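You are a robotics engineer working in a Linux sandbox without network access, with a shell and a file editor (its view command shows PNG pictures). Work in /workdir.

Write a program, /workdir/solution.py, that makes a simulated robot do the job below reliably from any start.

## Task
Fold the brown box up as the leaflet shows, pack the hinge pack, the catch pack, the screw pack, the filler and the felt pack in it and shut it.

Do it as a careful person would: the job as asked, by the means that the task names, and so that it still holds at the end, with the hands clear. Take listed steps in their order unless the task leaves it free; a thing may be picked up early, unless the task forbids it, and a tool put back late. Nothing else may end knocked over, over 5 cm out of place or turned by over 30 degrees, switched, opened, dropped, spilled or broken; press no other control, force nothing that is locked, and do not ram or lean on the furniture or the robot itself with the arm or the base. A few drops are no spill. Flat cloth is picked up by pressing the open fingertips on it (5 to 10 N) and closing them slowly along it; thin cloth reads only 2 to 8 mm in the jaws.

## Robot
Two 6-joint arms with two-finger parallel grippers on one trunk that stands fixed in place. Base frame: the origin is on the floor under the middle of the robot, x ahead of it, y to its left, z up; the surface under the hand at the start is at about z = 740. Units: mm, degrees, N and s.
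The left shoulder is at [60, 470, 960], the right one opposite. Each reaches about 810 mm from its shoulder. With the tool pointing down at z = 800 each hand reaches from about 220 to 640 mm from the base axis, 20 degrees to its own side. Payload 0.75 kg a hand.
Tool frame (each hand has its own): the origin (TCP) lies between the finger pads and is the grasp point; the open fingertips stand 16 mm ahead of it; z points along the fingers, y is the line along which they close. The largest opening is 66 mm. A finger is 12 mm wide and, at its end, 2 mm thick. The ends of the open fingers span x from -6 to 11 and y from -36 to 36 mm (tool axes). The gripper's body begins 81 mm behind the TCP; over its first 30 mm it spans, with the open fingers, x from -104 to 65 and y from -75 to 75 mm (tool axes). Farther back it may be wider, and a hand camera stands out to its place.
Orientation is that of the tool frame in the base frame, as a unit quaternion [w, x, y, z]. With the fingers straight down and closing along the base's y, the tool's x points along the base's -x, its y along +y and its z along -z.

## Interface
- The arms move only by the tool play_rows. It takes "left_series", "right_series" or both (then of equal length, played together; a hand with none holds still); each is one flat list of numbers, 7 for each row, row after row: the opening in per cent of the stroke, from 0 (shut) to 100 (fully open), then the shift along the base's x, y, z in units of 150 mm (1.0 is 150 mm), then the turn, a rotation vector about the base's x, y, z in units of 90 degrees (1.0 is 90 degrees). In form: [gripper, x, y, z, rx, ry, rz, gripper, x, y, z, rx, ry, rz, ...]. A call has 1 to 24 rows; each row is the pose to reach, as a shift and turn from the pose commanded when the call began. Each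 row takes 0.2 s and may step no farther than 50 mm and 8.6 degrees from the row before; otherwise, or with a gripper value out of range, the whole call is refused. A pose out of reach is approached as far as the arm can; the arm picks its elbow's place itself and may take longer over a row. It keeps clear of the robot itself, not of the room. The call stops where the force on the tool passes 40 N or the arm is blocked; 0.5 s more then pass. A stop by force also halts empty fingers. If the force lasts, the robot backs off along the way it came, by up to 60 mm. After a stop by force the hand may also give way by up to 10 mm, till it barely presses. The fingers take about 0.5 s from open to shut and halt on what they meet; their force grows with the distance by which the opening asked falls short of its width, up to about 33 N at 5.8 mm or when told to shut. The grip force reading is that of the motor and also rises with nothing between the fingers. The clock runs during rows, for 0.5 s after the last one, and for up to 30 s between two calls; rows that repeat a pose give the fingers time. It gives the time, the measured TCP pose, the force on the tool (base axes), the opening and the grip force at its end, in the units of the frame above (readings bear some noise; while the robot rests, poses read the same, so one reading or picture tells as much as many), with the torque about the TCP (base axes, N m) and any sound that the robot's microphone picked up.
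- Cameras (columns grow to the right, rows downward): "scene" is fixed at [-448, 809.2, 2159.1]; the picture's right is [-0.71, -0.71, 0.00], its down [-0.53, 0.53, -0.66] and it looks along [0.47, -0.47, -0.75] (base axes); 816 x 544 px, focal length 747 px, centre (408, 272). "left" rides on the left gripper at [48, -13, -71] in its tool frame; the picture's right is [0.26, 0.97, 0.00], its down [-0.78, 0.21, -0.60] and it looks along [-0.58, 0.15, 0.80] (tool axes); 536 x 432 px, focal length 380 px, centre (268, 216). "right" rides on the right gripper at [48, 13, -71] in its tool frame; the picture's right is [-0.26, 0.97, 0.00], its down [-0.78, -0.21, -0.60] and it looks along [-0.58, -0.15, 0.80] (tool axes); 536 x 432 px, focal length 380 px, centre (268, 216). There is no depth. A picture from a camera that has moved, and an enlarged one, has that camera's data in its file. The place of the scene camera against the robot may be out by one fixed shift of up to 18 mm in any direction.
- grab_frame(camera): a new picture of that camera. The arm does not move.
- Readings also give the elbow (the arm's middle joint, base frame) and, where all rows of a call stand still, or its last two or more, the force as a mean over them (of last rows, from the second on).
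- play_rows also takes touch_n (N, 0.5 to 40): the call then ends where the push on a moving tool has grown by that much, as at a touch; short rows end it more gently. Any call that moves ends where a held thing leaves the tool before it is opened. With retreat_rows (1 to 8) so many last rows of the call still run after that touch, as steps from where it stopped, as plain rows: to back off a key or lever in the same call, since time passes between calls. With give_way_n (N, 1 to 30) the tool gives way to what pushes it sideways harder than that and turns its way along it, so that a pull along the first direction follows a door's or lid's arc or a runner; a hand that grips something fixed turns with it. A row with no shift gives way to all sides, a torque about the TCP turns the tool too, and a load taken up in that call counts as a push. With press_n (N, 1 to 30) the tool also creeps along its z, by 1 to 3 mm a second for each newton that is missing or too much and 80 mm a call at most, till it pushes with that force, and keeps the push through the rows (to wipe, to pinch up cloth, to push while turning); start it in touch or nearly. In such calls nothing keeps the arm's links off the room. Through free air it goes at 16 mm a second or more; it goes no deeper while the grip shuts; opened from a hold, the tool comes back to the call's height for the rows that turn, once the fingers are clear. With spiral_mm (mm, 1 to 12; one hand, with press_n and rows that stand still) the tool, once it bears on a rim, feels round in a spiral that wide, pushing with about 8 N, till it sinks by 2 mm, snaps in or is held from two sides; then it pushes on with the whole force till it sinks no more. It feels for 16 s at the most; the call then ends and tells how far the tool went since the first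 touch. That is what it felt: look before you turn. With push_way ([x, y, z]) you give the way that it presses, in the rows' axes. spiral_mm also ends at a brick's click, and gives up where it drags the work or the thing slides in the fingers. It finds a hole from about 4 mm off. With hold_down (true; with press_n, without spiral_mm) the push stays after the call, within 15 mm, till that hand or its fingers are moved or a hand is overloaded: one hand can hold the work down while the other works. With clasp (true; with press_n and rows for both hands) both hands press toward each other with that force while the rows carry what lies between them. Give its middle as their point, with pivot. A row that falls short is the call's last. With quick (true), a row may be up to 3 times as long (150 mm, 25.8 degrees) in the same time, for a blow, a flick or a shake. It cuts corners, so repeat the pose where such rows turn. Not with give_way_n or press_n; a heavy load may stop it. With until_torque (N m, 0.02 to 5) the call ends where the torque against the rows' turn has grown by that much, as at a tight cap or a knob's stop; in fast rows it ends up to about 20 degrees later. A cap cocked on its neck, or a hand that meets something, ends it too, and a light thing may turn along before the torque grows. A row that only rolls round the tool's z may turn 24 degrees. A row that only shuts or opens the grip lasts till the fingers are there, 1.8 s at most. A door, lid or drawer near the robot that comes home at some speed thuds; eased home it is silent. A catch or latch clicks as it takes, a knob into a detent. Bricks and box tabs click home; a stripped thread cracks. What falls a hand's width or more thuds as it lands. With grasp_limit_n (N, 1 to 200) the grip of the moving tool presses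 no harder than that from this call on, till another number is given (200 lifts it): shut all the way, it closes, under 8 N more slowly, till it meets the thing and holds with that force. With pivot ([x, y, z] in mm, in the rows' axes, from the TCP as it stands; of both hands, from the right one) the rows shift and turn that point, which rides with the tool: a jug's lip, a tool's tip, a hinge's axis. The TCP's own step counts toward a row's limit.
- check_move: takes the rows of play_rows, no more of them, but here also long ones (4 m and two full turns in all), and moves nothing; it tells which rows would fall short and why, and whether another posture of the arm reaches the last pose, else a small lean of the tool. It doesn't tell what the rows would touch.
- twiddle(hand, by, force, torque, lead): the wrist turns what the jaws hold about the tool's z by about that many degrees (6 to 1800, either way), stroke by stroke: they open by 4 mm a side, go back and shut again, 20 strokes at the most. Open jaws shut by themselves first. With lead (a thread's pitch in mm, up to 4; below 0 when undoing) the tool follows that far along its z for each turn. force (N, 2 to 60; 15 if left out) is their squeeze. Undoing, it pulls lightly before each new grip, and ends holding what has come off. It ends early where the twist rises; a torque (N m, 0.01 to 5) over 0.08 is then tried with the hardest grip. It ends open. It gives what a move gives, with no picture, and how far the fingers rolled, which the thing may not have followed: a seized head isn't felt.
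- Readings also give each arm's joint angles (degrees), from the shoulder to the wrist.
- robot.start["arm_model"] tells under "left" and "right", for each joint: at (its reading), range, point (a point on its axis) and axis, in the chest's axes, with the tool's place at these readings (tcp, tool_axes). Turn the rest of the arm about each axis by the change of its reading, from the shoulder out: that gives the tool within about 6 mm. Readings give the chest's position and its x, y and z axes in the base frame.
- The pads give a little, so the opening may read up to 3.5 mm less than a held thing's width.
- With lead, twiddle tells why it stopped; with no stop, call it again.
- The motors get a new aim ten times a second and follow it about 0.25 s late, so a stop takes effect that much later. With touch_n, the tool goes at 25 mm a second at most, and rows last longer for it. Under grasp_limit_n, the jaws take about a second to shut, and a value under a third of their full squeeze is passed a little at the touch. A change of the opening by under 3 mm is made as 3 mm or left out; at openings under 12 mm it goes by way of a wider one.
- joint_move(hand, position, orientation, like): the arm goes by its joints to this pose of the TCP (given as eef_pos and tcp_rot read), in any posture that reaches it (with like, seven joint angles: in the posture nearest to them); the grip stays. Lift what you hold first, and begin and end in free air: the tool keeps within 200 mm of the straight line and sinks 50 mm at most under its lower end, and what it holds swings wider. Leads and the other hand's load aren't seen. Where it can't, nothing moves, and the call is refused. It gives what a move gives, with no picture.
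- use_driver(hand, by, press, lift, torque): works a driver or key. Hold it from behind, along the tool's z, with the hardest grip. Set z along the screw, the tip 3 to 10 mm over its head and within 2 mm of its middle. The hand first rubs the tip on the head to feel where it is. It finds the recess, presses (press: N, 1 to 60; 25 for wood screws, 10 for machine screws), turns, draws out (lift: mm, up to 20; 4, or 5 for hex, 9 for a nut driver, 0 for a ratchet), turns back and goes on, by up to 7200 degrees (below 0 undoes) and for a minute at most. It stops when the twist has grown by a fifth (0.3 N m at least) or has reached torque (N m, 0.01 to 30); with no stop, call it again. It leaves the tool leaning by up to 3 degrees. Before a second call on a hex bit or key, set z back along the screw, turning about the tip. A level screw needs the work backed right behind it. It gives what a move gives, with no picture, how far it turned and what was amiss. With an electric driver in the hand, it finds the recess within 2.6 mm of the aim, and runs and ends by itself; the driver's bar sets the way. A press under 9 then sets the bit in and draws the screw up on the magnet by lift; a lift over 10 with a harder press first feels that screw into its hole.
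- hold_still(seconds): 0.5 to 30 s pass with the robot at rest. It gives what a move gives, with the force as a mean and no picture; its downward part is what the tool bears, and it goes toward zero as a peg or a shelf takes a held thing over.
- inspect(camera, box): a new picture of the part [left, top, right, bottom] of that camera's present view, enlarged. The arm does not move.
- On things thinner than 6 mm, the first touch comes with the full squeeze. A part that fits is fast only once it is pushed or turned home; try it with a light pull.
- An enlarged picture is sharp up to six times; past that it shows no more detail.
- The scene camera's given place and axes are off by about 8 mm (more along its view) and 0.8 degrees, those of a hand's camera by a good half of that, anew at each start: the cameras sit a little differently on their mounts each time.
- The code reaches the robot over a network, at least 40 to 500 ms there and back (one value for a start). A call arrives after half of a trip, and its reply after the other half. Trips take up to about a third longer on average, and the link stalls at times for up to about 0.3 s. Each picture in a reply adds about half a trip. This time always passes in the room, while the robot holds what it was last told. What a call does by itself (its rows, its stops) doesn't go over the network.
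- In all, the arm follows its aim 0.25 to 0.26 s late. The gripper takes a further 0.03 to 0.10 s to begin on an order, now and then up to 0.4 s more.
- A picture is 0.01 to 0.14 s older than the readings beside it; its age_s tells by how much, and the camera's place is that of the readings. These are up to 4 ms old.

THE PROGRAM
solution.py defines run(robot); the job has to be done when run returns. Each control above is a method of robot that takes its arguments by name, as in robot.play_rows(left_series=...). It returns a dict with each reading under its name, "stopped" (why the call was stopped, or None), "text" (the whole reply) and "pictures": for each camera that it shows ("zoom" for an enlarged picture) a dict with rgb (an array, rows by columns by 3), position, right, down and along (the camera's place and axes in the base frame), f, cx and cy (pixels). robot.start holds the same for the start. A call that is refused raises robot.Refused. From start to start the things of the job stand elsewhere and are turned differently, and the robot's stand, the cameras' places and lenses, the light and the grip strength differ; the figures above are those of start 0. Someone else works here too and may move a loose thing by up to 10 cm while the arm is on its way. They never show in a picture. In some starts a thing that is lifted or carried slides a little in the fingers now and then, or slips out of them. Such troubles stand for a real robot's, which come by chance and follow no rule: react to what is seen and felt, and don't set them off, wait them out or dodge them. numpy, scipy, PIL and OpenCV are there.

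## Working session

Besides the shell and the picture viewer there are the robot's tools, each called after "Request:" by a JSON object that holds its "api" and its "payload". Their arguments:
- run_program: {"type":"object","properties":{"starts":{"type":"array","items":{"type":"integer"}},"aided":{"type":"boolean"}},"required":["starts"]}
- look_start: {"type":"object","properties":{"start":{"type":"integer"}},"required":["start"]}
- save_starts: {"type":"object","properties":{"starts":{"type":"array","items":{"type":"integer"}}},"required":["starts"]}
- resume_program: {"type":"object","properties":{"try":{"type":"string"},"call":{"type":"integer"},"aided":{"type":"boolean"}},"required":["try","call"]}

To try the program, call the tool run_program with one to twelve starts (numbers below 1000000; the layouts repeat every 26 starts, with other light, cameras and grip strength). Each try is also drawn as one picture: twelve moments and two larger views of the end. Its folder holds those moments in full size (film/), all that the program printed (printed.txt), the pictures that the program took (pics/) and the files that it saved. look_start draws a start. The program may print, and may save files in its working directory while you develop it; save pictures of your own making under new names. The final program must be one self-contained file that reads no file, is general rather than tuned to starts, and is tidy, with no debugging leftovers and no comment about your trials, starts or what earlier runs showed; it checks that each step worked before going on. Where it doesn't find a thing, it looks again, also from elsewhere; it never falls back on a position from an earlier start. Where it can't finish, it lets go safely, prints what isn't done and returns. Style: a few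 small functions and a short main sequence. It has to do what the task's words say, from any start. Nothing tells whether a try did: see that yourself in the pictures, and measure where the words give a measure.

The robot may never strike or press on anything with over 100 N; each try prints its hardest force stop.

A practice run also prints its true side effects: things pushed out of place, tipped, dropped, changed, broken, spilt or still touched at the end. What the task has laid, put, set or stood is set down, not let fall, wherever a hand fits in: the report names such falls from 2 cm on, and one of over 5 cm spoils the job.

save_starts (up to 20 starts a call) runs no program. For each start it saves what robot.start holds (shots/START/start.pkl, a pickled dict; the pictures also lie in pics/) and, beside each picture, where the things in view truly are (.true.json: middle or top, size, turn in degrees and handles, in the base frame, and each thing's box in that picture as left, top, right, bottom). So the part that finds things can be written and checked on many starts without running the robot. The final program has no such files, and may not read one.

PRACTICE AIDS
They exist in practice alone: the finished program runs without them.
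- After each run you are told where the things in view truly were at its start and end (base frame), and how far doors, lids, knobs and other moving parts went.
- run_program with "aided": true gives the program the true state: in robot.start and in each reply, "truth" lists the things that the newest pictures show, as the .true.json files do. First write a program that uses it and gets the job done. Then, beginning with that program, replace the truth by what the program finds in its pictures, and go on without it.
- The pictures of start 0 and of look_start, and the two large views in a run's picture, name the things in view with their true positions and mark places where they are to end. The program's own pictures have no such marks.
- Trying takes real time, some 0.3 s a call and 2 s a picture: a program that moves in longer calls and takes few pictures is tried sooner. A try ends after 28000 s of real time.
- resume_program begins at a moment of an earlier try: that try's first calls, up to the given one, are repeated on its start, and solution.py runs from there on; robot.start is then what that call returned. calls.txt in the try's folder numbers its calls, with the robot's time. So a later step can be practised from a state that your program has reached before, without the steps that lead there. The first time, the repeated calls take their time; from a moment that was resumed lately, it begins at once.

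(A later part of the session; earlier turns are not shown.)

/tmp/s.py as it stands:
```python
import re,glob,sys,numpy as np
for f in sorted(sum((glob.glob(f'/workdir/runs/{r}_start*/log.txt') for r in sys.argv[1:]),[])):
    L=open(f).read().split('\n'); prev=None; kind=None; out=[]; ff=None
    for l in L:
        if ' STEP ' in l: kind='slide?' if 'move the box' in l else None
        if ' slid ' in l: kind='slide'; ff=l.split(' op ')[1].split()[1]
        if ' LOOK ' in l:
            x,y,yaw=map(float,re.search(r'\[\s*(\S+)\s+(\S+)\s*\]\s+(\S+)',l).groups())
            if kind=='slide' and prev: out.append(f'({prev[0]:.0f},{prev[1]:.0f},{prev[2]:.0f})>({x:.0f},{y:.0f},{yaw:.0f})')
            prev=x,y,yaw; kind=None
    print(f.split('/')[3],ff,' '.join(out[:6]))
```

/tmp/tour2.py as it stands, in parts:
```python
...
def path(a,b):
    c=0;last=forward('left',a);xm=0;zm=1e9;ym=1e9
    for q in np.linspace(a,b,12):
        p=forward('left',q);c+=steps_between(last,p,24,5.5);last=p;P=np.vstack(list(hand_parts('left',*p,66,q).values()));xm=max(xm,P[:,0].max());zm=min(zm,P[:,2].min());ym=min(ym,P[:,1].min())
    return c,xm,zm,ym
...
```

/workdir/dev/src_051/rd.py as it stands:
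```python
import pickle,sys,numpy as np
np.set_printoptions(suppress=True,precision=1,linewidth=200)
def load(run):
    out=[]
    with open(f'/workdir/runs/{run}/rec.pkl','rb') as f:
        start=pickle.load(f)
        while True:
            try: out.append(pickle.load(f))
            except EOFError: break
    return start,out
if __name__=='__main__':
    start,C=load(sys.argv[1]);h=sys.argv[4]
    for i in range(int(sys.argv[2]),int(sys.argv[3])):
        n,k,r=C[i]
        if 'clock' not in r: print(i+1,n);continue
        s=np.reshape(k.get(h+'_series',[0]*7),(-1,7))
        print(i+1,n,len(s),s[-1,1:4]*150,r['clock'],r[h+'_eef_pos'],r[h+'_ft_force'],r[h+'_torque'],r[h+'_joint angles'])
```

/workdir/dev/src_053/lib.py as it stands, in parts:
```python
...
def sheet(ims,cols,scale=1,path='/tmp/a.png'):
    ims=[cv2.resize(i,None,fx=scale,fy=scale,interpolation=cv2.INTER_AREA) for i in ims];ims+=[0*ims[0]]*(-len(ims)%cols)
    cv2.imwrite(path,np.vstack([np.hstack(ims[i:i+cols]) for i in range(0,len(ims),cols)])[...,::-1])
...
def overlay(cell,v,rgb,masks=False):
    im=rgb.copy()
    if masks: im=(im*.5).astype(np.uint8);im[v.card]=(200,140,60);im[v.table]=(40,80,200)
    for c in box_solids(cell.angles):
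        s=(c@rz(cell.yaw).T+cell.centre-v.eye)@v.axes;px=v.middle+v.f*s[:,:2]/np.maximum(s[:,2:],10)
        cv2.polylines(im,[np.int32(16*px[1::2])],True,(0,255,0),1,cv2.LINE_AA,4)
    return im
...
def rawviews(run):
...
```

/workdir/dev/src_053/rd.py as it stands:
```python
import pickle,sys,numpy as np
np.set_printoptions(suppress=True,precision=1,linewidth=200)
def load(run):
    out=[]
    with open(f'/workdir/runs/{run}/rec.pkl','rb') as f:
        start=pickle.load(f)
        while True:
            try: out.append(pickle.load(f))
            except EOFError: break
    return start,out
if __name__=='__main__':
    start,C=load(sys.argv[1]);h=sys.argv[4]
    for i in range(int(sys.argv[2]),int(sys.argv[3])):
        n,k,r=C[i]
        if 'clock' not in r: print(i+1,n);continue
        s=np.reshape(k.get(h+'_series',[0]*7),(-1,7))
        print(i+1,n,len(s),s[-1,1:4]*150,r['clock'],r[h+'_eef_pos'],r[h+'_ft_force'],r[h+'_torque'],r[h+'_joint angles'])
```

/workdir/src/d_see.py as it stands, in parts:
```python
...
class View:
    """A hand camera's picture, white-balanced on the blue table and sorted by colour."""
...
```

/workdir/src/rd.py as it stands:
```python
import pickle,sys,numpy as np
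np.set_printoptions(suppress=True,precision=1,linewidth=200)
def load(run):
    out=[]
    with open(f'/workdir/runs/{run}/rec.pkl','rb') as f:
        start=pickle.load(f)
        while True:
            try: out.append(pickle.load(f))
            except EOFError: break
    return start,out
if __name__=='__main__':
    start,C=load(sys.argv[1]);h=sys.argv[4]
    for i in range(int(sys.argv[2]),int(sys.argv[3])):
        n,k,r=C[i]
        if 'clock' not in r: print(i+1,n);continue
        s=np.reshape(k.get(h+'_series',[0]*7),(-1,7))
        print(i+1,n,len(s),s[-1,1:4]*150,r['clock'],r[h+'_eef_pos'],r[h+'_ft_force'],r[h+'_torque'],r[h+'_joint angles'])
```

Request:
{"api": "run_program", "payload": {"starts": [15,16,17,18,19,9,5,11,29,34,26], "aided": true}}

```text
start 15: the program ran to its end; ended at 1462 s after 738 calls; force stops 1, the hardest at 40 N; side effects: none; picture: runs/055_start15/film.png
truly, at the start (base frame, mm): brown box middle [371.0, -41.0, 741.0], turned -166.0 degrees; hinge pack middle [379.0, 341.0, 750.0], turned -149.0 degrees; brown box inside top [371.0, -43.0, 743.0], turned -166.0 degrees; catch pack middle [308.0, -512.0, 750.0], turned -85.0 degrees; screw pack middle [515.0, 399.0, 750.0], turned 127.0 degrees; filler middle [550.0, -522.0, 750.0], turned -14.0 degrees; felt pack middle [603.0, -418.0, 749.0], turned -95.0 degrees; brown box front wall middle [341.0, 83.0, 741.0], turned to -0.0 degrees (shut 90.0, open 0.0); brown box wall top middle [334.0, 112.0, 741.0], turned to -0.0 degrees (shut 90.0, open 0.0); brown box inner wall middle [327.0, 141.0, 741.0], turned to 0.0 degrees (shut 90.0, open 0.0); brown box right back ear middle [277.0, -196.0, 741.0], turned to 0.0 degrees (shut 90.0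, open 0.0); brown box back wall middle [401.0, -166.0, 741.0], turned to -0.0 degrees (shut 90.0, open 0.0); brown box right lid wing middle [317.0, -317.0, 741.0], turned to 0.0 degrees (shut 90.0, open 0.0); brown box lid middle [430.0, -286.0, 741.0], turned to 0.0 degrees (shut 90.0, open 0.0); brown box left front ear middle [465.0, 113.0, 741.0], turned to -0.0 degrees (shut 90.0, open 0.0); brown box right front ear middle [217.0, 52.0, 741.0], turned to -0.0 degrees (shut 90.0, open 0.0)
truly, at the end (base frame, mm): brown box wall top middle [386.0, 98.0, 795.0], turned to 80.0 degrees (shut 90.0, open 0.0); brown box front wall middle [386.0, 101.0, 768.0], turned to 89.6 degrees (shut 90.0, open 0.0); brown box back wall middle [388.0, -103.0, 768.0], turned to 89.7 degrees (shut 90.0, open 0.0); brown box inner wall middle [386.0, 94.0, 770.0], turned to 99.1 degrees (shut 90.0, open 0.0); brown box lid middle [387.0, -6.0, 791.0], turned to 92.2 degrees (shut 90.0, open 0.0); brown box left lid wing middle [481.0, -2.0, 770.0], turned to 99.1 degrees (shut 90.0, open 0.0); brown box right lid wing middle [293.0, -4.0, 770.0], turned to 95.9 degrees (shut 90.0, open 0.0); brown box left side middle [489.0, 0.0, 768.0], turned to 89.5 degrees (shut 90.0, open 0.0); brown box right side middle [286.0, -2.0, 768.0], turned to 89.5 degrees (shut 90.0, open 0.0)
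truly, parts that move: brown box front wall turns from 90 (shut) to 0 (open) degrees: -0 at the start, -0 to 90.6 on the way, 89.6 at the end; brown box wall top turns from 90 (shut) to 0 (open) degrees: -0 at the start, -0.2 to 98.1 on the way, 80 at the end; brown box inner wall turns from 90 (shut) to 0 (open) degrees: 0 at the start, 0 to 110.7 on the way, 99.1 at the end; brown box right back ear turns from 90 (shut) to 0 (open) degrees: 0 at the start, -50.3 to 147.3 on the way, 89.6 at the end; brown box back wall turns from 90 (shut) to 0 (open) degrees: -0 at the start, -0.4 to 90.5 on the way, 89.7 at the end; brown box right lid wing turns from 90 (shut) to 0 (open) degrees: 0 at the start, 0 to 160.6 on the way, 95.9 at the end; brown box lid turns from 90 (shut) to 0 (open) degrees: 0 at the start, -2.4 to 92.2 on the way, 92.2 at the end; brown box left front ear turns from 90 (shut) to 0 (open) degrees: -0 at the start, -71.4 to 146.1 on the way, 89.6 at the end
While trying to roll the front wall: stopped in row 1 (right hand): the force on the tool passed its limit at 40 N (the readings are from after the stop); the commanded pose is now the measured one
While trying to pack the catch pack: stopped in row 5 (right hand): the held thing left the tool; the commanded pose is now the measured one
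solution.py:1359: RuntimeWarning: overflow encountered in scalar subtract
  log('contents', contents(cell) - before)  #dev

start 16: the program ran to its end; ended at 1415 s after 761 calls; force stops 0; side effects: none; picture: runs/055_start16/film.png
truly, at the start (base frame, mm): brown box middle [412.0, 122.0, 741.0], turned 154.0 degrees; hinge pack middle [374.0, 448.0, 750.0], turned -15.0 degrees; brown box inside top [411.0, 120.0, 743.0], turned 154.0 degrees; catch pack middle [313.0, -476.0, 750.0], turned -117.0 degrees; screw pack middle [553.0, 426.0, 750.0], turned -145.0 degrees; filler middle [540.0, -244.0, 750.0], turned 96.0 degrees; felt pack middle [447.0, -285.0, 749.0], turned 152.0 degrees; brown box front wall middle [468.0, 237.0, 741.0], turned to -0.0 degrees (shut 90.0, open 0.0); brown box wall top middle [481.0, 264.0, 741.0], turned to -0.0 degrees (shut 90.0, open 0.0); brown box lid middle [301.0, -104.0, 741.0], turned to 0.0 degrees (shut 90.0, open 0.0); brown box right front ear middle [353.0, 292.0, 741.0], turned to -0.0 degrees (shut 90.0, open 0.0); brown box inner wall middle [494.0, 290.0, 741.0], turned to -0.0 degrees (shut 90.0, open 0.0); brown box left lid wing middle [406.0, -159.0, 741.0], turned to 0.0 degrees (shut 90.0, open 0.0); brown box lid flap middle [249.0, -211.0, 741.0], turned to 0.0 degrees (shut 90.0, open 0.0); brown box right side middle [296.0, 178.0, 741.0], turned to 0.0 degrees (shut 90.0, open 0.0); brown box back wall middle [355.0, 6.0, 741.0], turned to -0.0 degrees (shut 90.0, open 0.0)
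truly, at the end (base frame, mm): brown box wall top middle [394.0, 96.0, 795.0], turned to 82.3 degrees (shut 90.0, open 0.0); brown box back wall middle [394.0, -104.0, 768.0], turned to 89.2 degrees (shut 90.0, open 0.0); brown box front wall middle [394.0, 99.0, 768.0], turned to 89.5 degrees (shut 90.0, open 0.0); brown box inner wall middle [394.0, 92.0, 769.0], turned to 96.8 degrees (shut 90.0, open 0.0); brown box lid middle [394.0, -8.0, 791.0], turned to 92.7 degrees (shut 90.0, open 0.0); brown box right lid wing middle [300.0, -5.0, 770.0], turned to 97.8 degrees (shut 90.0, open 0.0); brown box left side middle [496.0, -2.0, 768.0], turned to 89.5 degrees (shut 90.0, open 0.0); brown box right side middle [292.0, -2.0, 768.0], turned to 89.5 degrees (shut 90.0, open 0.0)
truly, parts that move: brown box front wall turns from 90 (shut) to 0 (open) degrees: -0 at the start, -0.1 to 90.5 on the way, 89.5 at the end; brown box wall top turns from 90 (shut) to 0 (open) degrees: -0 at the start, -0.2 to 98.2 on the way, 82.3 at the end; brown box lid turns from 90 (shut) to 0 (open) degrees: 0 at the start, -2.3 to 92.7 on the way, 92.7 at the end; brown box right front ear turns from 90 (shut) to 0 (open) degrees: -0 at the start, -46.6 to 145.1 on the way, 89.6 at the end; brown box inner wall turns from 90 (shut) to 0 (open) degrees: -0 at the start, -0 to 109.4 on the way, 96.8 at the end; brown box left lid wing turns from 90 (shut) to 0 (open) degrees: 0 at the start, 0 to 167.8 on the way, 100.2 at the end; brown box lid flap turns from 90 (shut) to 0 (open) degrees: 0 at the start, -8.4 to 110.4 on the way, 87.4 at the end; brown box right side turns from 90 (shut) to 0 (open) degrees: 0 at the start, 0 to 151.3 on the way, 89.5 at the end

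start 17: the program ran to its end; ended at 1248 s after 719 calls; force stops 0; side effects: none; picture: runs/055_start17/film.png
truly, at the start (base frame, mm): brown box middle [394.0, 137.0, 741.0], turned 157.0 degrees; hinge pack middle [303.0, 470.0, 750.0], turned 158.0 degrees; brown box inside top [393.0, 135.0, 743.0], turned 157.0 degrees; catch pack middle [523.0, -217.0, 750.0], turned -78.0 degrees; screw pack middle [487.0, 424.0, 750.0], turned 160.0 degrees; filler middle [494.0, -407.0, 750.0], turned 106.0 degrees; felt pack middle [410.0, -426.0, 749.0], turned 158.0 degrees; brown box lid middle [296.0, -95.0, 741.0], turned to 0.0 degrees (shut 90.0, open 0.0); brown box left lid wing middle [403.0, -144.0, 741.0], turned to 0.0 degrees (shut 90.0, open 0.0); brown box lid flap middle [249.0, -204.0, 741.0], turned to 0.0 degrees (shut 90.0, open 0.0); brown box back wall middle [344.0, 19.0, 741.0], turned to -0.0 degrees (shut 90.0, open 0.0); brown box right lid wing middle [186.0, -52.0, 741.0], turned to 0.0 degrees (shut 90.0, open 0.0); brown box left back ear middle [462.0, -31.0, 741.0], turned to 0.0 degrees (shut 90.0, open 0.0); brown box right side middle [276.0, 187.0, 741.0], turned to 0.0 degrees (shut 90.0, open 0.0); brown box front wall middle [444.0, 255.0, 741.0], turned to -0.0 degrees (shut 90.0, open 0.0); brown box right front ear middle [326.0, 304.0, 741.0], turned to -0.0 degrees (shut 90.0, open 0.0)
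truly, at the end (base frame, mm): brown box wall top middle [390.0, 97.0, 795.0], turned to 79.9 degrees (shut 90.0, open 0.0); brown box front wall middle [390.0, 101.0, 768.0], turned to 89.6 degrees (shut 90.0, open 0.0); brown box back wall middle [390.0, -103.0, 768.0], turned to 89.9 degrees (shut 90.0, open 0.0); brown box inner wall middle [390.0, 94.0, 770.0], turned to 99.2 degrees (shut 90.0, open 0.0); brown box lid middle [390.0, -6.0, 791.0], turned to 92.0 degrees (shut 90.0, open 0.0); brown box left lid wing middle [484.0, -3.0, 770.0], turned to 99.1 degrees (shut 90.0, open 0.0); brown box right lid wing middle [295.0, -3.0, 770.0], turned to 96.4 degrees (shut 90.0, open 0.0); brown box left side middle [492.0, -1.0, 768.0], turned to 89.7 degrees (shut 90.0, open 0.0); brown box right side middle [288.0, -1.0, 768.0], turned to 89.5 degrees (shut 90.0, open 0.0)
truly, parts that move: brown box lid turns from 90 (shut) to 0 (open) degrees: 0 at the start, -2.4 to 92 on the way, 92 at the end; brown box left lid wing turns from 90 (shut) to 0 (open) degrees: 0 at the start, 0 to 166.1 on the way, 99.1 at the end; brown box lid flap turns from 90 (shut) to 0 (open) degrees: 0 at the start, -8.6 to 122.6 on the way, 88.2 at the end; brown box back wall turns from 90 (shut) to 0 (open) degrees: -0 at the start, -0.6 to 90.5 on the way, 89.9 at the end; brown box right lid wing turns from 90 (shut) to 0 (open) degrees: 0 at the start, 0 to 162.1 on the way, 96.4 at the end; brown box left back ear turns from 90 (shut) to 0 (open) degrees: 0 at the start, -72.8 to 144.2 on the way, 89.6 at the end; brown box right side turns from 90 (shut) to 0 (open) degrees: 0 at the start, 0 to 153.8 on the way, 89.5 at the end; brown box front wall turns from 90 (shut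) to 0 (open) degrees: -0 at the start, -0 to 90.5 on the way, 89.6 at the end

start 18: the program ran to its end; ended at 1450 s after 779 calls; force stops 0; side effects: none; picture: runs/055_start18/film.png
truly, at the start (base frame, mm): brown box middle [457.0, 59.0, 741.0], turned 161.0 degrees; hinge pack middle [641.0, 410.0, 750.0], turned -55.0 degrees; brown box inside top [457.0, 57.0, 743.0], turned 161.0 degrees; catch pack middle [391.0, -502.0, 750.0], turned -27.0 degrees; screw pack middle [359.0, 337.0, 750.0], turned -72.0 degrees; filler middle [579.0, -371.0, 750.0], turned -91.0 degrees; felt pack middle [709.0, -395.0, 749.0], turned 52.0 degrees; brown box lid middle [375.0, -178.0, 741.0], turned to 0.0 degrees (shut 90.0, open 0.0); brown box left lid wing middle [485.0, -220.0, 741.0], turned to 0.0 degrees (shut 90.0, open 0.0); brown box lid flap middle [336.0, -290.0, 741.0], turned to 0.0 degrees (shut 90.0, open 0.0); brown box right lid wing middle [262.0, -143.0, 741.0], turned to 0.0 degrees (shut 90.0, open 0.0); brown box back wall middle [415.0, -62.0, 741.0], turned to -0.0 degrees (shut 90.0, open 0.0); brown box right side middle [336.0, 101.0, 741.0], turned to 0.0 degrees (shut 90.0, open 0.0); brown box left back ear middle [536.0, -103.0, 741.0], turned to 0.0 degrees (shut 90.0, open 0.0); brown box right front ear middle [378.0, 221.0, 741.0], turned to -0.0 degrees (shut 90.0, open 0.0); brown box right back ear middle [295.0, -20.0, 741.0], turned to 0.0 degrees (shut 90.0, open 0.0)
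truly, at the end (base frame, mm): brown box wall top middle [406.0, 100.0, 795.0], turned to 82.7 degrees (shut 90.0, open 0.0); brown box back wall middle [407.0, -101.0, 768.0], turned to 87.8 degrees (shut 90.0, open 0.0); brown box front wall middle [406.0, 104.0, 768.0], turned to 89.5 degrees (shut 90.0, open 0.0); brown box inner wall middle [406.0, 96.0, 769.0], turned to 96.5 degrees (shut 90.0, open 0.0); brown box lid middle [406.0, -5.0, 792.0], turned to 93.8 degrees (shut 90.0, open 0.0); brown box right lid wing middle [312.0, -3.0, 771.0], turned to 96.6 degrees (shut 90.0, open 0.0); brown box left side middle [508.0, 2.0, 768.0], turned to 89.6 degrees (shut 90.0, open 0.0); brown box right side middle [305.0, 1.0, 768.0], turned to 89.6 degrees (shut 90.0, open 0.0)
truly, parts that move: brown box lid turns from 90 (shut) to 0 (open) degrees: 0 at the start, -2.5 to 93.8 on the way, 93.8 at the end; brown box left lid wing turns from 90 (shut) to 0 (open) degrees: 0 at the start, 0 to 166.6 on the way, 99.5 at the end; brown box lid flap turns from 90 (shut) to 0 (open) degrees: 0 at the start, -8.5 to 104.7 on the way, 86 at the end; brown box right lid wing turns from 90 (shut) to 0 (open) degrees: 0 at the start, 0 to 163.1 on the way, 96.6 at the end; brown box back wall turns from 90 (shut) to 0 (open) degrees: -0 at the start, -0.2 to 90.5 on the way, 87.8 at the end; brown box right side turns from 90 (shut) to 0 (open) degrees: 0 at the start, 0 to 152.3 on the way, 89.6 at the end; brown box left back ear turns from 90 (shut) to 0 (open) degrees: 0 at the start, -72 to 140.6 on the way, 89.7 at the end; brown box right front ear turns from 90 (shut) to 0 (open) degrees: -0 at the start, -50.2 to 145.9 on the way, 89.6 at the end
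While trying to move the hinge pack aside: the hinge pack is not between the fingers

start 19: the program ran to its end; ended at 275 s after 148 calls; force stops 0; side effects: none; picture: runs/055_start19/film.png
truly, at the start (base frame, mm): brown box middle [424.0, 56.0, 741.0], turned 161.0 degrees; hinge pack middle [296.0, 300.0, 750.0], turned 50.0 degrees; brown box inside top [424.0, 54.0, 743.0], turned 161.0 degrees; catch pack middle [715.0, -393.0, 750.0], turned 82.0 degrees; screw pack middle [528.0, 461.0, 750.0], turned 136.0 degrees; filler middle [605.0, -447.0, 750.0], turned -76.0 degrees; felt pack middle [408.0, -520.0, 749.0], turned -115.0 degrees; brown box lid middle [342.0, -182.0, 741.0], turned to 0.0 degrees (shut 90.0, open 0.0); brown box left lid wing middle [453.0, -223.0, 741.0], turned to 0.0 degrees (shut 90.0, open 0.0); brown box back wall middle [382.0, -65.0, 741.0], turned to -0.0 degrees (shut 90.0, open 0.0); brown box right side middle [303.0, 98.0, 741.0], turned to 0.0 degrees (shut 90.0, open 0.0); brown box lid flap middle [304.0, -293.0, 741.0], turned to 0.0 degrees (shut 90.0, open 0.0); brown box left back ear middle [504.0, -106.0, 741.0], turned to 0.0 degrees (shut 90.0, open 0.0); brown box right lid wing middle [230.0, -146.0, 741.0], turned to 0.0 degrees (shut 90.0, open 0.0); brown box right front ear middle [345.0, 218.0, 741.0], turned to -0.0 degrees (shut 90.0, open 0.0); brown box front wall middle [466.0, 177.0, 741.0], turned to -0.0 degrees (shut 90.0, open 0.0)
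truly, at the end (base frame, mm): brown box middle [424.0, 56.0, 741.0], turned 161.0 degrees; hinge pack middle [454.0, 384.0, 750.0], turned -80.0 degrees; brown box inside top [424.0, 54.0, 743.0], turned 161.0 degrees; screw pack middle [528.0, 461.0, 750.0], turned 136.0 degrees; filler middle [494.0, -478.0, 750.0], turned -25.0 degrees; felt pack middle [408.0, -520.0, 749.0], turned -115.0 degrees; brown box lid flap middle [304.0, -293.0, 741.0], turned to 0.0 degrees (shut 90.0, open 0.0); brown box left lid wing middle [453.0, -223.0, 741.0], turned to 0.0 degrees (shut 90.0, open 0.0); brown box inner wall middle [486.0, 233.0, 741.0], turned to 0.0 degrees (shut 90.0, open 0.0); brown box right front ear middle [345.0, 218.0, 741.0], turned to -0.0 degrees (shut 90.0, open 0.0); brown box wall top middle [476.0, 205.0, 741.0], turned to -0.0 degrees (shut 90.0, open 0.0); brown box lid middle [342.0, -182.0, 741.0], turned to 0.0 degrees (shut 90.0, open 0.0); brown box front wall middle [466.0, 177.0, 741.0], turned to -0.0 degrees (shut 90.0, open 0.0); brown box left back ear middle [504.0, -106.0, 741.0], turned to 0.0 degrees (shut 90.0, open 0.0); brown box right side middle [303.0, 98.0, 741.0], turned to 0.0 degrees (shut 90.0, open 0.0); brown box right lid wing middle [230.0, -146.0, 741.0], turned to 0.0 degrees (shut 90.0, open 0.0)
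truly, parts that move: brown box lid turns from 90 (shut) to 0 (open) degrees: 0 at the start, 0 to 0 on the way, 0 at the end; brown box left lid wing turns from 90 (shut) to 0 (open) degrees: 0 at the start, 0 to 0 on the way, 0 at the end; brown box back wall turns from 90 (shut) to 0 (open) degrees: -0 at the start, -0 to -0 on the way, -0 at the end; brown box right side turns from 90 (shut) to 0 (open) degrees: 0 at the start, 0 to 0 on the way, 0 at the end; brown box lid flap turns from 90 (shut) to 0 (open) degrees: 0 at the start, 0 to 0 on the way, 0 at the end; brown box left back ear turns from 90 (shut) to 0 (open) degrees: 0 at the start, 0 to 0 on the way, 0 at the end; brown box right lid wing turns from 90 (shut) to 0 (open) degrees: 0 at the start, 0 to 0 on the way, 0 at the end; brown box right front ear turns from 90 (shut) to 0 (open) degrees: -0 at the start, -0 to -0 on the way, -0 at the end
While trying to move the catch pack aside: the catch pack is not between the fingers
While trying to move the catch pack aside: the catch pack is out of reach
While trying to move the catch pack aside: the catch pack is out of reach
While trying to move the catch pack aside: the catch pack is out of reach
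Stopped: could not move the catch pack aside. Not done: make room, fold tray, fold lid, pack the box, shut the box

start 9: the program ran to its end; ended at 1476 s after 747 calls; force stops 0; side effects: none; picture: runs/055_start9/film.png
truly, at the start (base frame, mm): brown box middle [398.0, 173.0, 741.0], turned -171.0 degrees; hinge pack middle [340.0, 488.0, 750.0], turned -141.0 degrees; brown box inside top [398.0, 171.0, 743.0], turned -171.0 degrees; catch pack middle [657.0, -233.0, 750.0], turned 179.0 degrees; screw pack middle [578.0, 439.0, 750.0], turned -103.0 degrees; filler middle [637.0, -309.0, 750.0], turned -81.0 degrees; felt pack middle [285.0, -221.0, 749.0], turned 53.0 degrees; brown box front wall middle [377.0, 300.0, 741.0], turned to -0.0 degrees (shut 90.0, open 0.0); brown box wall top middle [372.0, 329.0, 741.0], turned to -0.0 degrees (shut 90.0, open 0.0); brown box inner wall middle [367.0, 358.0, 741.0], turned to 0.0 degrees (shut 90.0, open 0.0); brown box left front ear middle [504.0, 320.0, 741.0], turned to -0.0 degrees (shut 90.0, open 0.0); brown box right lid wing middle [323.0, -98.0, 741.0], turned to 0.0 degrees (shut 90.0, open 0.0); brown box left side middle [525.0, 194.0, 741.0], turned to 0.0 degrees (shut 90.0, open 0.0); brown box lid middle [439.0, -75.0, 741.0], turned to 0.0 degrees (shut 90.0, open 0.0); brown box right front ear middle [251.0, 278.0, 741.0], turned to -0.0 degrees (shut 90.0, open 0.0); brown box right back ear middle [293.0, 26.0, 741.0], turned to 0.0 degrees (shut 90.0, open 0.0)
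truly, at the end (base frame, mm): brown box wall top middle [388.0, 100.0, 795.0], turned to 83.0 degrees (shut 90.0, open 0.0); brown box front wall middle [388.0, 103.0, 768.0], turned to 89.5 degrees (shut 90.0, open 0.0); brown box inner wall middle [388.0, 96.0, 769.0], turned to 96.2 degrees (shut 90.0, open 0.0); brown box back wall middle [386.0, -100.0, 768.0], turned to 89.6 degrees (shut 90.0, open 0.0); brown box lid middle [387.0, -4.0, 791.0], turned to 92.4 degrees (shut 90.0, open 0.0); brown box left side middle [488.0, 0.0, 768.0], turned to 89.9 degrees (shut 90.0, open 0.0); brown box right lid wing middle [292.0, 0.0, 770.0], turned to 95.1 degrees (shut 90.0, open 0.0); brown box right side middle [285.0, 2.0, 768.0], turned to 89.5 degrees (shut 90.0, open 0.0)
truly, parts that move: brown box front wall turns from 90 (shut) to 0 (open) degrees: -0 at the start, -0 to 90.5 on the way, 89.5 at the end; brown box wall top turns from 90 (shut) to 0 (open) degrees: -0 at the start, -0.3 to 98.2 on the way, 83 at the end; brown box inner wall turns from 90 (shut) to 0 (open) degrees: 0 at the start, 0 to 109.5 on the way, 96.2 at the end; brown box left front ear turns from 90 (shut) to 0 (open) degrees: -0 at the start, -75.3 to 147.6 on the way, 89.6 at the end; brown box right lid wing turns from 90 (shut) to 0 (open) degrees: 0 at the start, 0 to 159.4 on the way, 95.1 at the end; brown box left side turns from 90 (shut) to 0 (open) degrees: 0 at the start, 0 to 160 on the way, 89.9 at the end; brown box lid turns from 90 (shut) to 0 (open) degrees: 0 at the start, -2.5 to 92.4 on the way, 92.4 at the end; brown box right front ear turns from 90 (shut) to 0 (open) degrees: -0 at the start, -42.4 to 144.5 on the way, 89.6 at the end

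start 5: the program ran to its end; ended at 1531 s after 775 calls; force stops 0; side effects: none; picture: runs/055_start5/film.png
truly, at the start (base frame, mm): brown box middle [412.0, 92.0, 741.0], turned 176.0 degrees; hinge pack middle [317.0, 453.0, 750.0], turned -11.0 degrees; brown box inside top [411.0, 90.0, 743.0], turned 176.0 degrees; catch pack middle [334.0, -372.0, 750.0], turned 124.0 degrees; screw pack middle [498.0, 401.0, 750.0], turned 179.0 degrees; filler middle [540.0, -317.0, 750.0], turned 50.0 degrees; felt pack middle [433.0, -365.0, 749.0], turned -45.0 degrees; brown box front wall middle [420.0, 220.0, 741.0], turned to -0.0 degrees (shut 90.0, open 0.0); brown box wall top middle [421.0, 250.0, 741.0], turned to -0.0 degrees (shut 90.0, open 0.0); brown box inner wall middle [423.0, 279.0, 741.0], turned to 0.0 degrees (shut 90.0, open 0.0); brown box right front ear middle [292.0, 227.0, 741.0], turned to -0.0 degrees (shut 90.0, open 0.0); brown box left front ear middle [547.0, 211.0, 741.0], turned to -0.0 degrees (shut 90.0, open 0.0); brown box right side middle [284.0, 100.0, 741.0], turned to 0.0 degrees (shut 90.0, open 0.0); brown box left side middle [540.0, 84.0, 741.0], turned to 0.0 degrees (shut 90.0, open 0.0); brown box right lid wing middle [278.0, -155.0, 741.0], turned to 0.0 degrees (shut 90.0, open 0.0); brown box lid middle [396.0, -159.0, 741.0], turned to 0.0 degrees (shut 90.0, open 0.0)
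truly, at the end (base frame, mm): brown box wall top middle [407.0, 99.0, 795.0], turned to 82.6 degrees (shut 90.0, open 0.0); brown box front wall middle [407.0, 103.0, 768.0], turned to 89.5 degrees (shut 90.0, open 0.0); brown box back wall middle [405.0, -102.0, 768.0], turned to 88.4 degrees (shut 90.0, open 0.0); brown box inner wall middle [407.0, 96.0, 769.0], turned to 96.6 degrees (shut 90.0, open 0.0); brown box lid middle [406.0, -6.0, 791.0], turned to 93.5 degrees (shut 90.0, open 0.0); brown box left lid wing middle [499.0, -4.0, 770.0], turned to 100.8 degrees (shut 90.0, open 0.0); brown box right lid wing middle [311.0, -2.0, 770.0], turned to 96.7 degrees (shut 90.0, open 0.0); brown box right side middle [304.0, 2.0, 768.0], turned to 89.6 degrees (shut 90.0, open 0.0); brown box left side middle [507.0, 0.0, 768.0], turned to 89.6 degrees (shut 90.0, open 0.0)
truly, parts that move: brown box front wall turns from 90 (shut) to 0 (open) degrees: -0 at the start, -0 to 90.5 on the way, 89.5 at the end; brown box wall top turns from 90 (shut) to 0 (open) degrees: -0 at the start, -0.3 to 98.2 on the way, 82.6 at the end; brown box inner wall turns from 90 (shut) to 0 (open) degrees: 0 at the start, -0.2 to 109.6 on the way, 96.6 at the end; brown box right front ear turns from 90 (shut) to 0 (open) degrees: -0 at the start, -51.9 to 146.7 on the way, 89.6 at the end; brown box left front ear turns from 90 (shut) to 0 (open) degrees: -0 at the start, -73.3 to 145.9 on the way, 89.6 at the end; brown box right side turns from 90 (shut) to 0 (open) degrees: 0 at the start, 0 to 152.8 on the way, 89.6 at the end; brown box left side turns from 90 (shut) to 0 (open) degrees: 0 at the start, 0 to 159.3 on the way, 89.6 at the end; brown box right lid wing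 turns from 90 (shut) to 0 (open) degrees: 0 at the start, 0 to 162.8 on the way, 96.7 at the end

start 11: the program ran to its end; ended at 1634 s after 933 calls; force stops 0; side effects: none; picture: runs/055_start11/film.png
truly, at the start (base frame, mm): brown box middle [449.0, -15.0, 741.0], turned -163.0 degrees; hinge pack middle [421.0, 401.0, 750.0], turned -51.0 degrees; brown box inside top [450.0, -17.0, 743.0], turned -163.0 degrees; catch pack middle [377.0, -456.0, 750.0], turned -89.0 degrees; screw pack middle [326.0, 285.0, 750.0], turned -136.0 degrees; filler middle [724.0, -305.0, 750.0], turned -132.0 degrees; felt pack middle [313.0, -398.0, 749.0], turned -97.0 degrees; brown box right lid wing middle [409.0, -293.0, 741.0], turned to 0.0 degrees (shut 90.0, open 0.0); brown box right front ear middle [290.0, 70.0, 741.0], turned to -0.0 degrees (shut 90.0, open 0.0); brown box front wall middle [413.0, 108.0, 741.0], turned to -0.0 degrees (shut 90.0, open 0.0); brown box wall top middle [404.0, 136.0, 741.0], turned to -0.0 degrees (shut 90.0, open 0.0); brown box right back ear middle [363.0, -174.0, 741.0], turned to 0.0 degrees (shut 90.0, open 0.0); brown box inner wall middle [396.0, 165.0, 741.0], turned to 0.0 degrees (shut 90.0, open 0.0); brown box lid middle [521.0, -256.0, 741.0], turned to 0.0 degrees (shut 90.0, open 0.0); brown box back wall middle [486.0, -138.0, 741.0], turned to -0.0 degrees (shut 90.0, open 0.0); brown box right side middle [327.0, -52.0, 741.0], turned to 0.0 degrees (shut 90.0, open 0.0)
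truly, at the end (base frame, mm): brown box wall top middle [394.0, 95.0, 795.0], turned to 79.5 degrees (shut 90.0, open 0.0); brown box back wall middle [390.0, -106.0, 768.0], turned to 88.0 degrees (shut 90.0, open 0.0); brown box front wall middle [394.0, 98.0, 768.0], turned to 89.6 degrees (shut 90.0, open 0.0); brown box inner wall middle [394.0, 91.0, 770.0], turned to 99.6 degrees (shut 90.0, open 0.0); brown box lid middle [392.0, -11.0, 791.0], turned to 93.9 degrees (shut 90.0, open 0.0); brown box left lid wing middle [486.0, -10.0, 770.0], turned to 98.6 degrees (shut 90.0, open 0.0); brown box right lid wing middle [297.0, -6.0, 770.0], turned to 95.3 degrees (shut 90.0, open 0.0); brown box left side middle [494.0, -6.0, 768.0], turned to 90.0 degrees (shut 90.0, open 0.0); brown box right side middle [291.0, -2.0, 768.0], turned to 89.6 degrees (shut 90.0, open 0.0)
truly, parts that move: brown box right lid wing turns from 90 (shut) to 0 (open) degrees: 0 at the start, 0 to 160 on the way, 95.3 at the end; brown box right front ear turns from 90 (shut) to 0 (open) degrees: -0 at the start, -34.7 to 144.3 on the way, 89.6 at the end; brown box front wall turns from 90 (shut) to 0 (open) degrees: -0 at the start, -0 to 90.5 on the way, 89.6 at the end; brown box wall top turns from 90 (shut) to 0 (open) degrees: -0 at the start, -0.3 to 98.2 on the way, 79.5 at the end; brown box right back ear turns from 90 (shut) to 0 (open) degrees: 0 at the start, -34.6 to 147 on the way, 89.5 at the end; brown box inner wall turns from 90 (shut) to 0 (open) degrees: 0 at the start, 0 to 111.5 on the way, 99.6 at the end; brown box lid turns from 90 (shut) to 0 (open) degrees: 0 at the start, -2.4 to 93.9 on the way, 93.9 at the end; brown box back wall turns from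 90 (shut) to 0 (open) degrees: -0 at the start, -0.4 to 90.5 on the way, 88 at the end
While trying to move the screw pack aside: the screw pack is not between the fingers

start 29: the program ran to its end; ended at 1769 s after 821 calls; force stops 0; side effects: none; picture: runs/055_start29/film.png
truly, at the start (base frame, mm): brown box middle [443.0, 4.0, 741.0], turned -163.0 degrees; hinge pack middle [336.0, 322.0, 750.0], turned -19.0 degrees; brown box inside top [444.0, 2.0, 743.0], turned -163.0 degrees; catch pack middle [391.0, -407.0, 750.0], turned 102.0 degrees; screw pack middle [468.0, 445.0, 750.0], turned -107.0 degrees; filler middle [684.0, -393.0, 750.0], turned -176.0 degrees; felt pack middle [316.0, -300.0, 749.0], turned 162.0 degrees; brown box right back ear middle [358.0, -155.0, 741.0], turned to 0.0 degrees (shut 90.0, open 0.0); brown box right side middle [321.0, -33.0, 741.0], turned to 0.0 degrees (shut 90.0, open 0.0); brown box right lid wing middle [404.0, -274.0, 741.0], turned to 0.0 degrees (shut 90.0, open 0.0); brown box back wall middle [480.0, -119.0, 741.0], turned to -0.0 degrees (shut 90.0, open 0.0); brown box right front ear middle [284.0, 89.0, 741.0], turned to -0.0 degrees (shut 90.0, open 0.0); brown box lid middle [516.0, -237.0, 741.0], turned to 0.0 degrees (shut 90.0, open 0.0); brown box front wall middle [406.0, 127.0, 741.0], turned to -0.0 degrees (shut 90.0, open 0.0); brown box wall top middle [398.0, 155.0, 741.0], turned to -0.0 degrees (shut 90.0, open 0.0); brown box inner wall middle [389.0, 184.0, 741.0], turned to 0.0 degrees (shut 90.0, open 0.0)
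truly, at the end (base frame, mm): brown box middle [397.0, -2.0, 741.0], turned 180.0 degrees; brown box wall top middle [397.0, 96.0, 795.0], turned to 81.2 degrees (shut 90.0, open 0.0); brown box front wall middle [397.0, 99.0, 768.0], turned to 89.5 degrees (shut 90.0, open 0.0); brown box back wall middle [397.0, -105.0, 768.0], turned to 87.8 degrees (shut 90.0, open 0.0); brown box inner wall middle [397.0, 92.0, 769.0], turned to 98.0 degrees (shut 90.0, open 0.0); brown box lid middle [397.0, -9.0, 791.0], turned to 94.1 degrees (shut 90.0, open 0.0); brown box left lid wing middle [490.0, -7.0, 770.0], turned to 101.0 degrees (shut 90.0, open 0.0); brown box right lid wing middle [302.0, -6.0, 770.0], turned to 96.1 degrees (shut 90.0, open 0.0); brown box left side middle [499.0, -3.0, 768.0], turned to 89.7 degrees (shut 90.0, open 0.0); brown box right side middle [295.0, -2.0, 768.0], turned to 89.6 degrees (shut 90.0, open 0.0)
truly, parts that move: brown box right back ear turns from 90 (shut) to 0 (open) degrees: 0 at the start, -43.6 to 146 on the way, 89.5 at the end; brown box right side turns from 90 (shut) to 0 (open) degrees: 0 at the start, 0 to 150.6 on the way, 89.6 at the end; brown box right lid wing turns from 90 (shut) to 0 (open) degrees: 0 at the start, 0 to 160.9 on the way, 96.1 at the end; brown box back wall turns from 90 (shut) to 0 (open) degrees: -0 at the start, -0.3 to 90.5 on the way, 87.8 at the end; brown box right front ear turns from 90 (shut) to 0 (open) degrees: -0 at the start, -43.6 to 143.5 on the way, 89.6 at the end; brown box lid turns from 90 (shut) to 0 (open) degrees: 0 at the start, -2.4 to 94.1 on the way, 94.1 at the end; brown box front wall turns from 90 (shut) to 0 (open) degrees: -0 at the start, -0 to 90.5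 on the way, 89.5 at the end; brown box wall top turns from 90 (shut) to 0 (open) degrees: -0 at the start, -0.3 to 98.1 on the way, 81.2 at the end

start 34: the program ran to its end; ended at 824 s after 414 calls; force stops 0; side effects: none; picture: runs/055_start34/film.png
truly, at the start (base frame, mm): brown box middle [468.0, 31.0, 741.0], turned 160.0 degrees; hinge pack middle [496.0, 341.0, 750.0], turned -167.0 degrees; brown box inside top [468.0, 29.0, 743.0], turned 160.0 degrees; catch pack middle [675.0, -322.0, 750.0], turned 95.0 degrees; screw pack middle [625.0, 399.0, 750.0], turned 32.0 degrees; filler middle [511.0, -556.0, 750.0], turned -68.0 degrees; felt pack middle [432.0, -441.0, 749.0], turned 124.0 degrees; brown box right side middle [348.0, 74.0, 741.0], turned to 0.0 degrees (shut 90.0, open 0.0); brown box right front ear middle [391.0, 194.0, 741.0], turned to -0.0 degrees (shut 90.0, open 0.0); brown box right back ear middle [305.0, -46.0, 741.0], turned to 0.0 degrees (shut 90.0, open 0.0); brown box front wall middle [511.0, 152.0, 741.0], turned to -0.0 degrees (shut 90.0, open 0.0); brown box back wall middle [425.0, -90.0, 741.0], turned to -0.0 degrees (shut 90.0, open 0.0); brown box right lid wing middle [272.0, -169.0, 741.0], turned to 0.0 degrees (shut 90.0, open 0.0); brown box wall top middle [521.0, 180.0, 741.0], turned to -0.0 degrees (shut 90.0, open 0.0); brown box lid middle [384.0, -206.0, 741.0], turned to 0.0 degrees (shut 90.0, open 0.0); brown box inner wall middle [531.0, 208.0, 741.0], turned to -0.0 degrees (shut 90.0, open 0.0)
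truly, at the end (base frame, mm): brown box middle [413.0, -6.0, 741.0], turned -179.0 degrees; hinge pack middle [496.0, 341.0, 750.0], turned -167.0 degrees; brown box inside top [413.0, -8.0, 743.0], turned -179.0 degrees; catch pack middle [348.0, -487.0, 750.0], turned 89.0 degrees; screw pack middle [407.0, 374.0, 750.0], turned -83.0 degrees; filler middle [511.0, -556.0, 750.0], turned -68.0 degrees; felt pack middle [447.0, -481.0, 749.0], turned -100.0 degrees; brown box lid flap middle [419.0, -376.0, 742.0], turned to -0.0 degrees (shut 90.0, open 0.0); brown box lid middle [417.0, -257.0, 742.0], turned to -0.0 degrees (shut 90.0, open 0.0); brown box right lid wing middle [299.0, -263.0, 742.0], turned to -0.0 degrees (shut 90.0, open 0.0); brown box left lid wing middle [535.0, -259.0, 742.0], turned to 0.2 degrees (shut 90.0, open 0.0); brown box inner wall middle [409.0, 181.0, 742.0], turned to 0.1 degrees (shut 90.0, open 0.0); brown box wall top middle [410.0, 152.0, 742.0], turned to -0.2 degrees (shut 90.0, open 0.0); brown box back wall middle [415.0, -134.0, 742.0], turned to 0.0 degrees (shut 90.0, open 0.0); brown box right back ear middle [342.0, -105.0, 768.0], turned to 90.0 degrees (shut 90.0, open 0.0); brown box right front ear middle [298.0, 117.0, 768.0], turned to -21.8 degrees (shut 90.0, open 0.0)
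truly, parts that move: brown box right side turns from 90 (shut) to 0 (open) degrees: 0 at the start, -0.6 to 150.5 on the way, 89.9 at the end; brown box right front ear turns from 90 (shut) to 0 (open) degrees: -0 at the start, -43.4 to -0 on the way, -21.8 at the end; brown box right back ear turns from 90 (shut) to 0 (open) degrees: 0 at the start, -43.3 to 151.2 on the way, 90 at the end; brown box front wall turns from 90 (shut) to 0 (open) degrees: -0 at the start, -0 to 0.4 on the way, 0 at the end; brown box back wall turns from 90 (shut) to 0 (open) degrees: -0 at the start, -0.5 to 0.1 on the way, 0 at the end; brown box right lid wing turns from 90 (shut) to 0 (open) degrees: 0 at the start, 0 to 0 on the way, -0 at the end; brown box wall top turns from 90 (shut) to 0 (open) degrees: -0 at the start, -0.2 to -0 on the way, -0.2 at the end; brown box lid turns from 90 (shut) to 0 (open) degrees: 0 at the start, 0 to 0.1 on the way, -0 at the end
Stopped: could not fold an ear. Not done: fold tray, fold lid, pack the box, shut the box

start 26: the program ran to its end; ended at 1426 s after 743 calls; force stops 0; side effects: none; picture: runs/055_start26/film.png
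truly, at the start (base frame, mm): brown box middle [432.0, -39.0, 741.0], turned 22.0 degrees; hinge pack middle [407.0, 461.0, 750.0], turned 33.0 degrees; brown box inside top [432.0, -38.0, 743.0], turned 22.0 degrees; catch pack middle [476.0, -358.0, 750.0], turned 123.0 degrees; screw pack middle [516.0, 342.0, 750.0], turned 31.0 degrees; filler middle [407.0, -471.0, 750.0], turned -64.0 degrees; felt pack middle [344.0, -310.0, 749.0], turned 24.0 degrees; brown box back wall middle [385.0, 80.0, 741.0], turned to -0.0 degrees (shut 90.0, open 0.0); brown box left back ear middle [266.0, 32.0, 741.0], turned to 0.0 degrees (shut 90.0, open 0.0); brown box lid middle [340.0, 194.0, 741.0], turned to -0.0 degrees (shut 90.0, open 0.0); brown box left front ear middle [360.0, -205.0, 741.0], turned to -0.0 degrees (shut 90.0, open 0.0); brown box left lid wing middle [229.0, 154.0, 741.0], turned to 0.0 degrees (shut 90.0, open 0.0); brown box right back ear middle [504.0, 126.0, 741.0], turned to 0.0 degrees (shut 90.0, open 0.0); brown box left side middle [313.0, -86.0, 741.0], turned to 0.0 degrees (shut 90.0, open 0.0); brown box front wall middle [480.0, -159.0, 741.0], turned to -0.0 degrees (shut 90.0, open 0.0); brown box wall top middle [491.0, -186.0, 741.0], turned to -0.0 degrees (shut 90.0, open 0.0)
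truly, at the end (base frame, mm): brown box wall top middle [389.0, -101.0, 795.0], turned to 79.8 degrees (shut 90.0, open 0.0); brown box front wall middle [389.0, -104.0, 768.0], turned to 89.6 degrees (shut 90.0, open 0.0); brown box back wall middle [393.0, 100.0, 768.0], turned to 87.8 degrees (shut 90.0, open 0.0); brown box inner wall middle [389.0, -97.0, 770.0], turned to 99.3 degrees (shut 90.0, open 0.0); brown box lid middle [391.0, 5.0, 791.0], turned to 94.2 degrees (shut 90.0, open 0.0); brown box right lid wing middle [485.0, 0.0, 770.0], turned to 98.3 degrees (shut 90.0, open 0.0); brown box left lid wing middle [296.0, 4.0, 770.0], turned to 96.5 degrees (shut 90.0, open 0.0); brown box right side middle [493.0, -4.0, 768.0], turned to 89.6 degrees (shut 90.0, open 0.0); brown box left side middle [289.0, 0.0, 768.0], turned to 89.6 degrees (shut 90.0, open 0.0)
truly, parts that move: brown box back wall turns from 90 (shut) to 0 (open) degrees: -0 at the start, -0.5 to 90.5 on the way, 87.8 at the end; brown box left back ear turns from 90 (shut) to 0 (open) degrees: 0 at the start, -44.4 to 144.9 on the way, 89.5 at the end; brown box lid turns from 90 (shut) to 0 (open) degrees: -0 at the start, -2.4 to 94.2 on the way, 94.2 at the end; brown box left front ear turns from 90 (shut) to 0 (open) degrees: -0 at the start, -44.4 to 144 on the way, 89.6 at the end; brown box left lid wing turns from 90 (shut) to 0 (open) degrees: 0 at the start, 0 to 161.9 on the way, 96.5 at the end; brown box right back ear turns from 90 (shut) to 0 (open) degrees: 0 at the start, -70 to 143.1 on the way, 89.5 at the end; brown box left side turns from 90 (shut) to 0 (open) degrees: 0 at the start, 0 to 150.8 on the way, 89.6 at the end; brown box front wall turns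 from 90 (shut) to 0 (open) degrees: -0 at the start, -0 to 90.5 on the way, 89.6 at the end
```

```bash
cd /workdir/runs; for d in 053_start6 053_start13 053_start14 055_start15 055_start17 055_start26 055_start9; do echo "$d $(grep -A400 'heard: click' $d/log.txt | grep -E 'LOOK|home|let go' | sed -E 's/.*\| true//' | grep -oE ' top=[0-9]+' | tr -d '\n' | sed 's/top=//g')"; done; a=$(grep -n "STEP move the catch" 055_start19/log.txt | head -1 | cut -d: -f1); sed -n "$a,\$p" 055_start19/log.txt | sed -E 's/ +/ /g' | cut -c1-150; grep -E "LOOK|STEP" 055_start34/log.txt | tail -11 | sed -E 's/ +/ /g' | cut -c1-190;  python3 /tmp/s.py 055 | cut -c1-170
```

```text
053_start6  87 86 86 85 85 85 85 85 85 85 85 85 85 85 84 84 84
053_start13  91 90 88 87 87 86 86 86 86 85 85 85 85 85 85 83 83 83
053_start14  90 89 88 88 88 87 87 87 86 86 86 86 86 86 86 86 85 85 85
055_start15  80 80 80 80 80 80 80 80 80 80 80 80 80 80 80 80 80 80
055_start17  80 80 80 80 80 80 80 80 80 80 80 80 80 80 80 80 80
055_start26  80 80 80 80 80 79 79 79 79 79 79 79 79 79 80 79 80 80
055_start9  81 81 82 82 82 82 82 83 83 83 83 83 83 83 83 83 83
101 STEP move the catch pack aside
104 pack catch pack [ 708.3 -394.3 81.2] [715.0, -393.0, 750.0] 82.0 0
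110 carry catch pack r tip [ 420.3 -331.1 5.1] err [-0.4 -0.4 -1.9] F [-5. -2. 1.] op 19.8 0.1 
110 TROUBLE move the catch pack aside the catch pack is not between the fingers
117 STEP move the catch pack aside
120 pack catch pack [ 751.5 -345.5 78.8] [758.0, -344.0, 750.0] 79.0 0
120 TROUBLE move the catch pack aside the catch pack is out of reach
127 STEP move the catch pack aside
127 TROUBLE move the catch pack aside the catch pack is out of reach
134 STEP move the catch pack aside
134 TROUBLE move the catch pack aside the catch pack is out of reach
STOPPED could not move the catch pack aside
319 LOOK 643 0.03 [407. -3.2] -0.9 side+=90 ear++=-36 ear+-=88 side-=90 ear-+=-22 | true [412.0, -6.0] 179.0 t0 ear-+=-22 ear--=90
319 STEP move the box
337 LOOK 670 0.03 [415.2 -6. ] -0.1 side+=90 ear++=-36 ear+-=88 side-=90 ear-+=-22 | true [420.0, -9.0] 180.0 t0 ear-+=-22 ear--=90
337 STEP fold an ear
354 LOOK 708 0.02 [411.5 -4. ] 0.4 side+=90 ear++=-36 ear+-=88 side-=90 ear-+=-22 ear--=-12 | true [416.0, -6.0] -180.0 t0 ear-+=-22
354 STEP fold an ear
372 LOOK 748 0.03 [406.2 -3.8] 0.9 side+=90 ear++=-36 ear+-=88 side-=90 ear-+=-22 | true [412.0, -7.0] -179.0 t0 ear-+=-22
372 STEP move the box
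389 LOOK 773 0.03 [412.2 -3.8] 0.3 side+=90 ear++=-36 ear+-=88 side-=90 ear-+=-22 | true [417.0, -7.0] -180.0 t0 ear--=90 ear-+=-22
389 STEP fold an ear
407 LOOK 813 0.02 [407.5 -3.2] 0.9 side+=90 ear++=-36 ear+-=88 side-=90 ear-+=-22 ear--=-22 | true [413.0, -6.0] -179.0 t0 ear-+=-22 ear--=90
055_start11 25.3 (450,-9,17)>(411,-6,2) (411,-6,2)>(408,-6,-0) (413,-13,-2)>(406,-6,0) (408,-10,-0)>(416,-5,0) (419,-4,1)>(414,-2,1) (418,0,1)>(414,-5,-0)
055_start15 24.7 (375,-42,14)>(405,-8,1) (409,-17,-0)>(414,-4,0)
055_start16 19.2 (415,121,-27)>(405,3,-1) (404,-2,-4)>(406,-4,-0) (406,-7,-2)>(416,-7,-1) (419,-6,-0)>(414,-4,0)
055_start17 24.8 (399,140,-23)>(402,8,-2) (402,8,-2)>(407,-5,-0) (406,-10,-2)>(414,-5,0)
055_start18 20.1 (450,58,-20)>(408,0,-1) (408,-4,-2)>(414,-4,-0) (418,0,1)>(414,-4,-0)
055_start19 None 
055_start26 26.0 (435,36,-22)>(406,-6,-0) (402,-13,-4)>(414,-7,0)
055_start29 18.9 (445,8,17)>(445,1,12) (445,1,12)>(431,-3,8) (431,-3,8)>(416,-8,4) (416,-8,4)>(411,-9,1) (409,-11,-1)>(414,-5,-0) (419,-6,-0)>(414,-3,-0)
055_start34 25.3 (464,34,-20)>(416,5,-2) (416,5,-2)>(408,-2,-0) (407,-3,-1)>(415,-6,-0) (406,-4,1)>(412,-4,0)
055_start5 17.9 (407,94,-3)>(410,2,-0) (411,-4,-3)>(415,-6,-0) (418,-10,0)>(414,-4,1)
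055_start9 15.5 (399,176,10)>(412,8,1) (412,8,1)>(408,-2,0) (408,-4,-0)>(416,-5,-0) (420,-9,-0)>(412,-4,0)
```

```bash
cd /workdir/src; cat > /tmp/v.py <<'E'
import sys,re; sys.path.insert(0,'/workdir/src')
exec(open('/workdir/src/lib.py').read())
cell,V=rawviews('055_start34')
cell.centre,cell.yaw=np.array([407.5,-3.2,740]),0.9
cell.angles.update({('side',1):90,('side',-1):90,('ear',1,1):-36,('ear',1,-1):88,('ear',-1,1):-22,('ear',-1,-1):-22})
ims=[]
for i,h,r,p,T in V:
    if 405<=i<=407:
        v=View(cell.arms[h],r,p); ims+=[overlay(cell,v,p['rgb']),overlay(cell,v,p['rgb'],True)]
sheet(ims,2,1)
E
python3 /tmp/v.py
```

```text
(no output)
```

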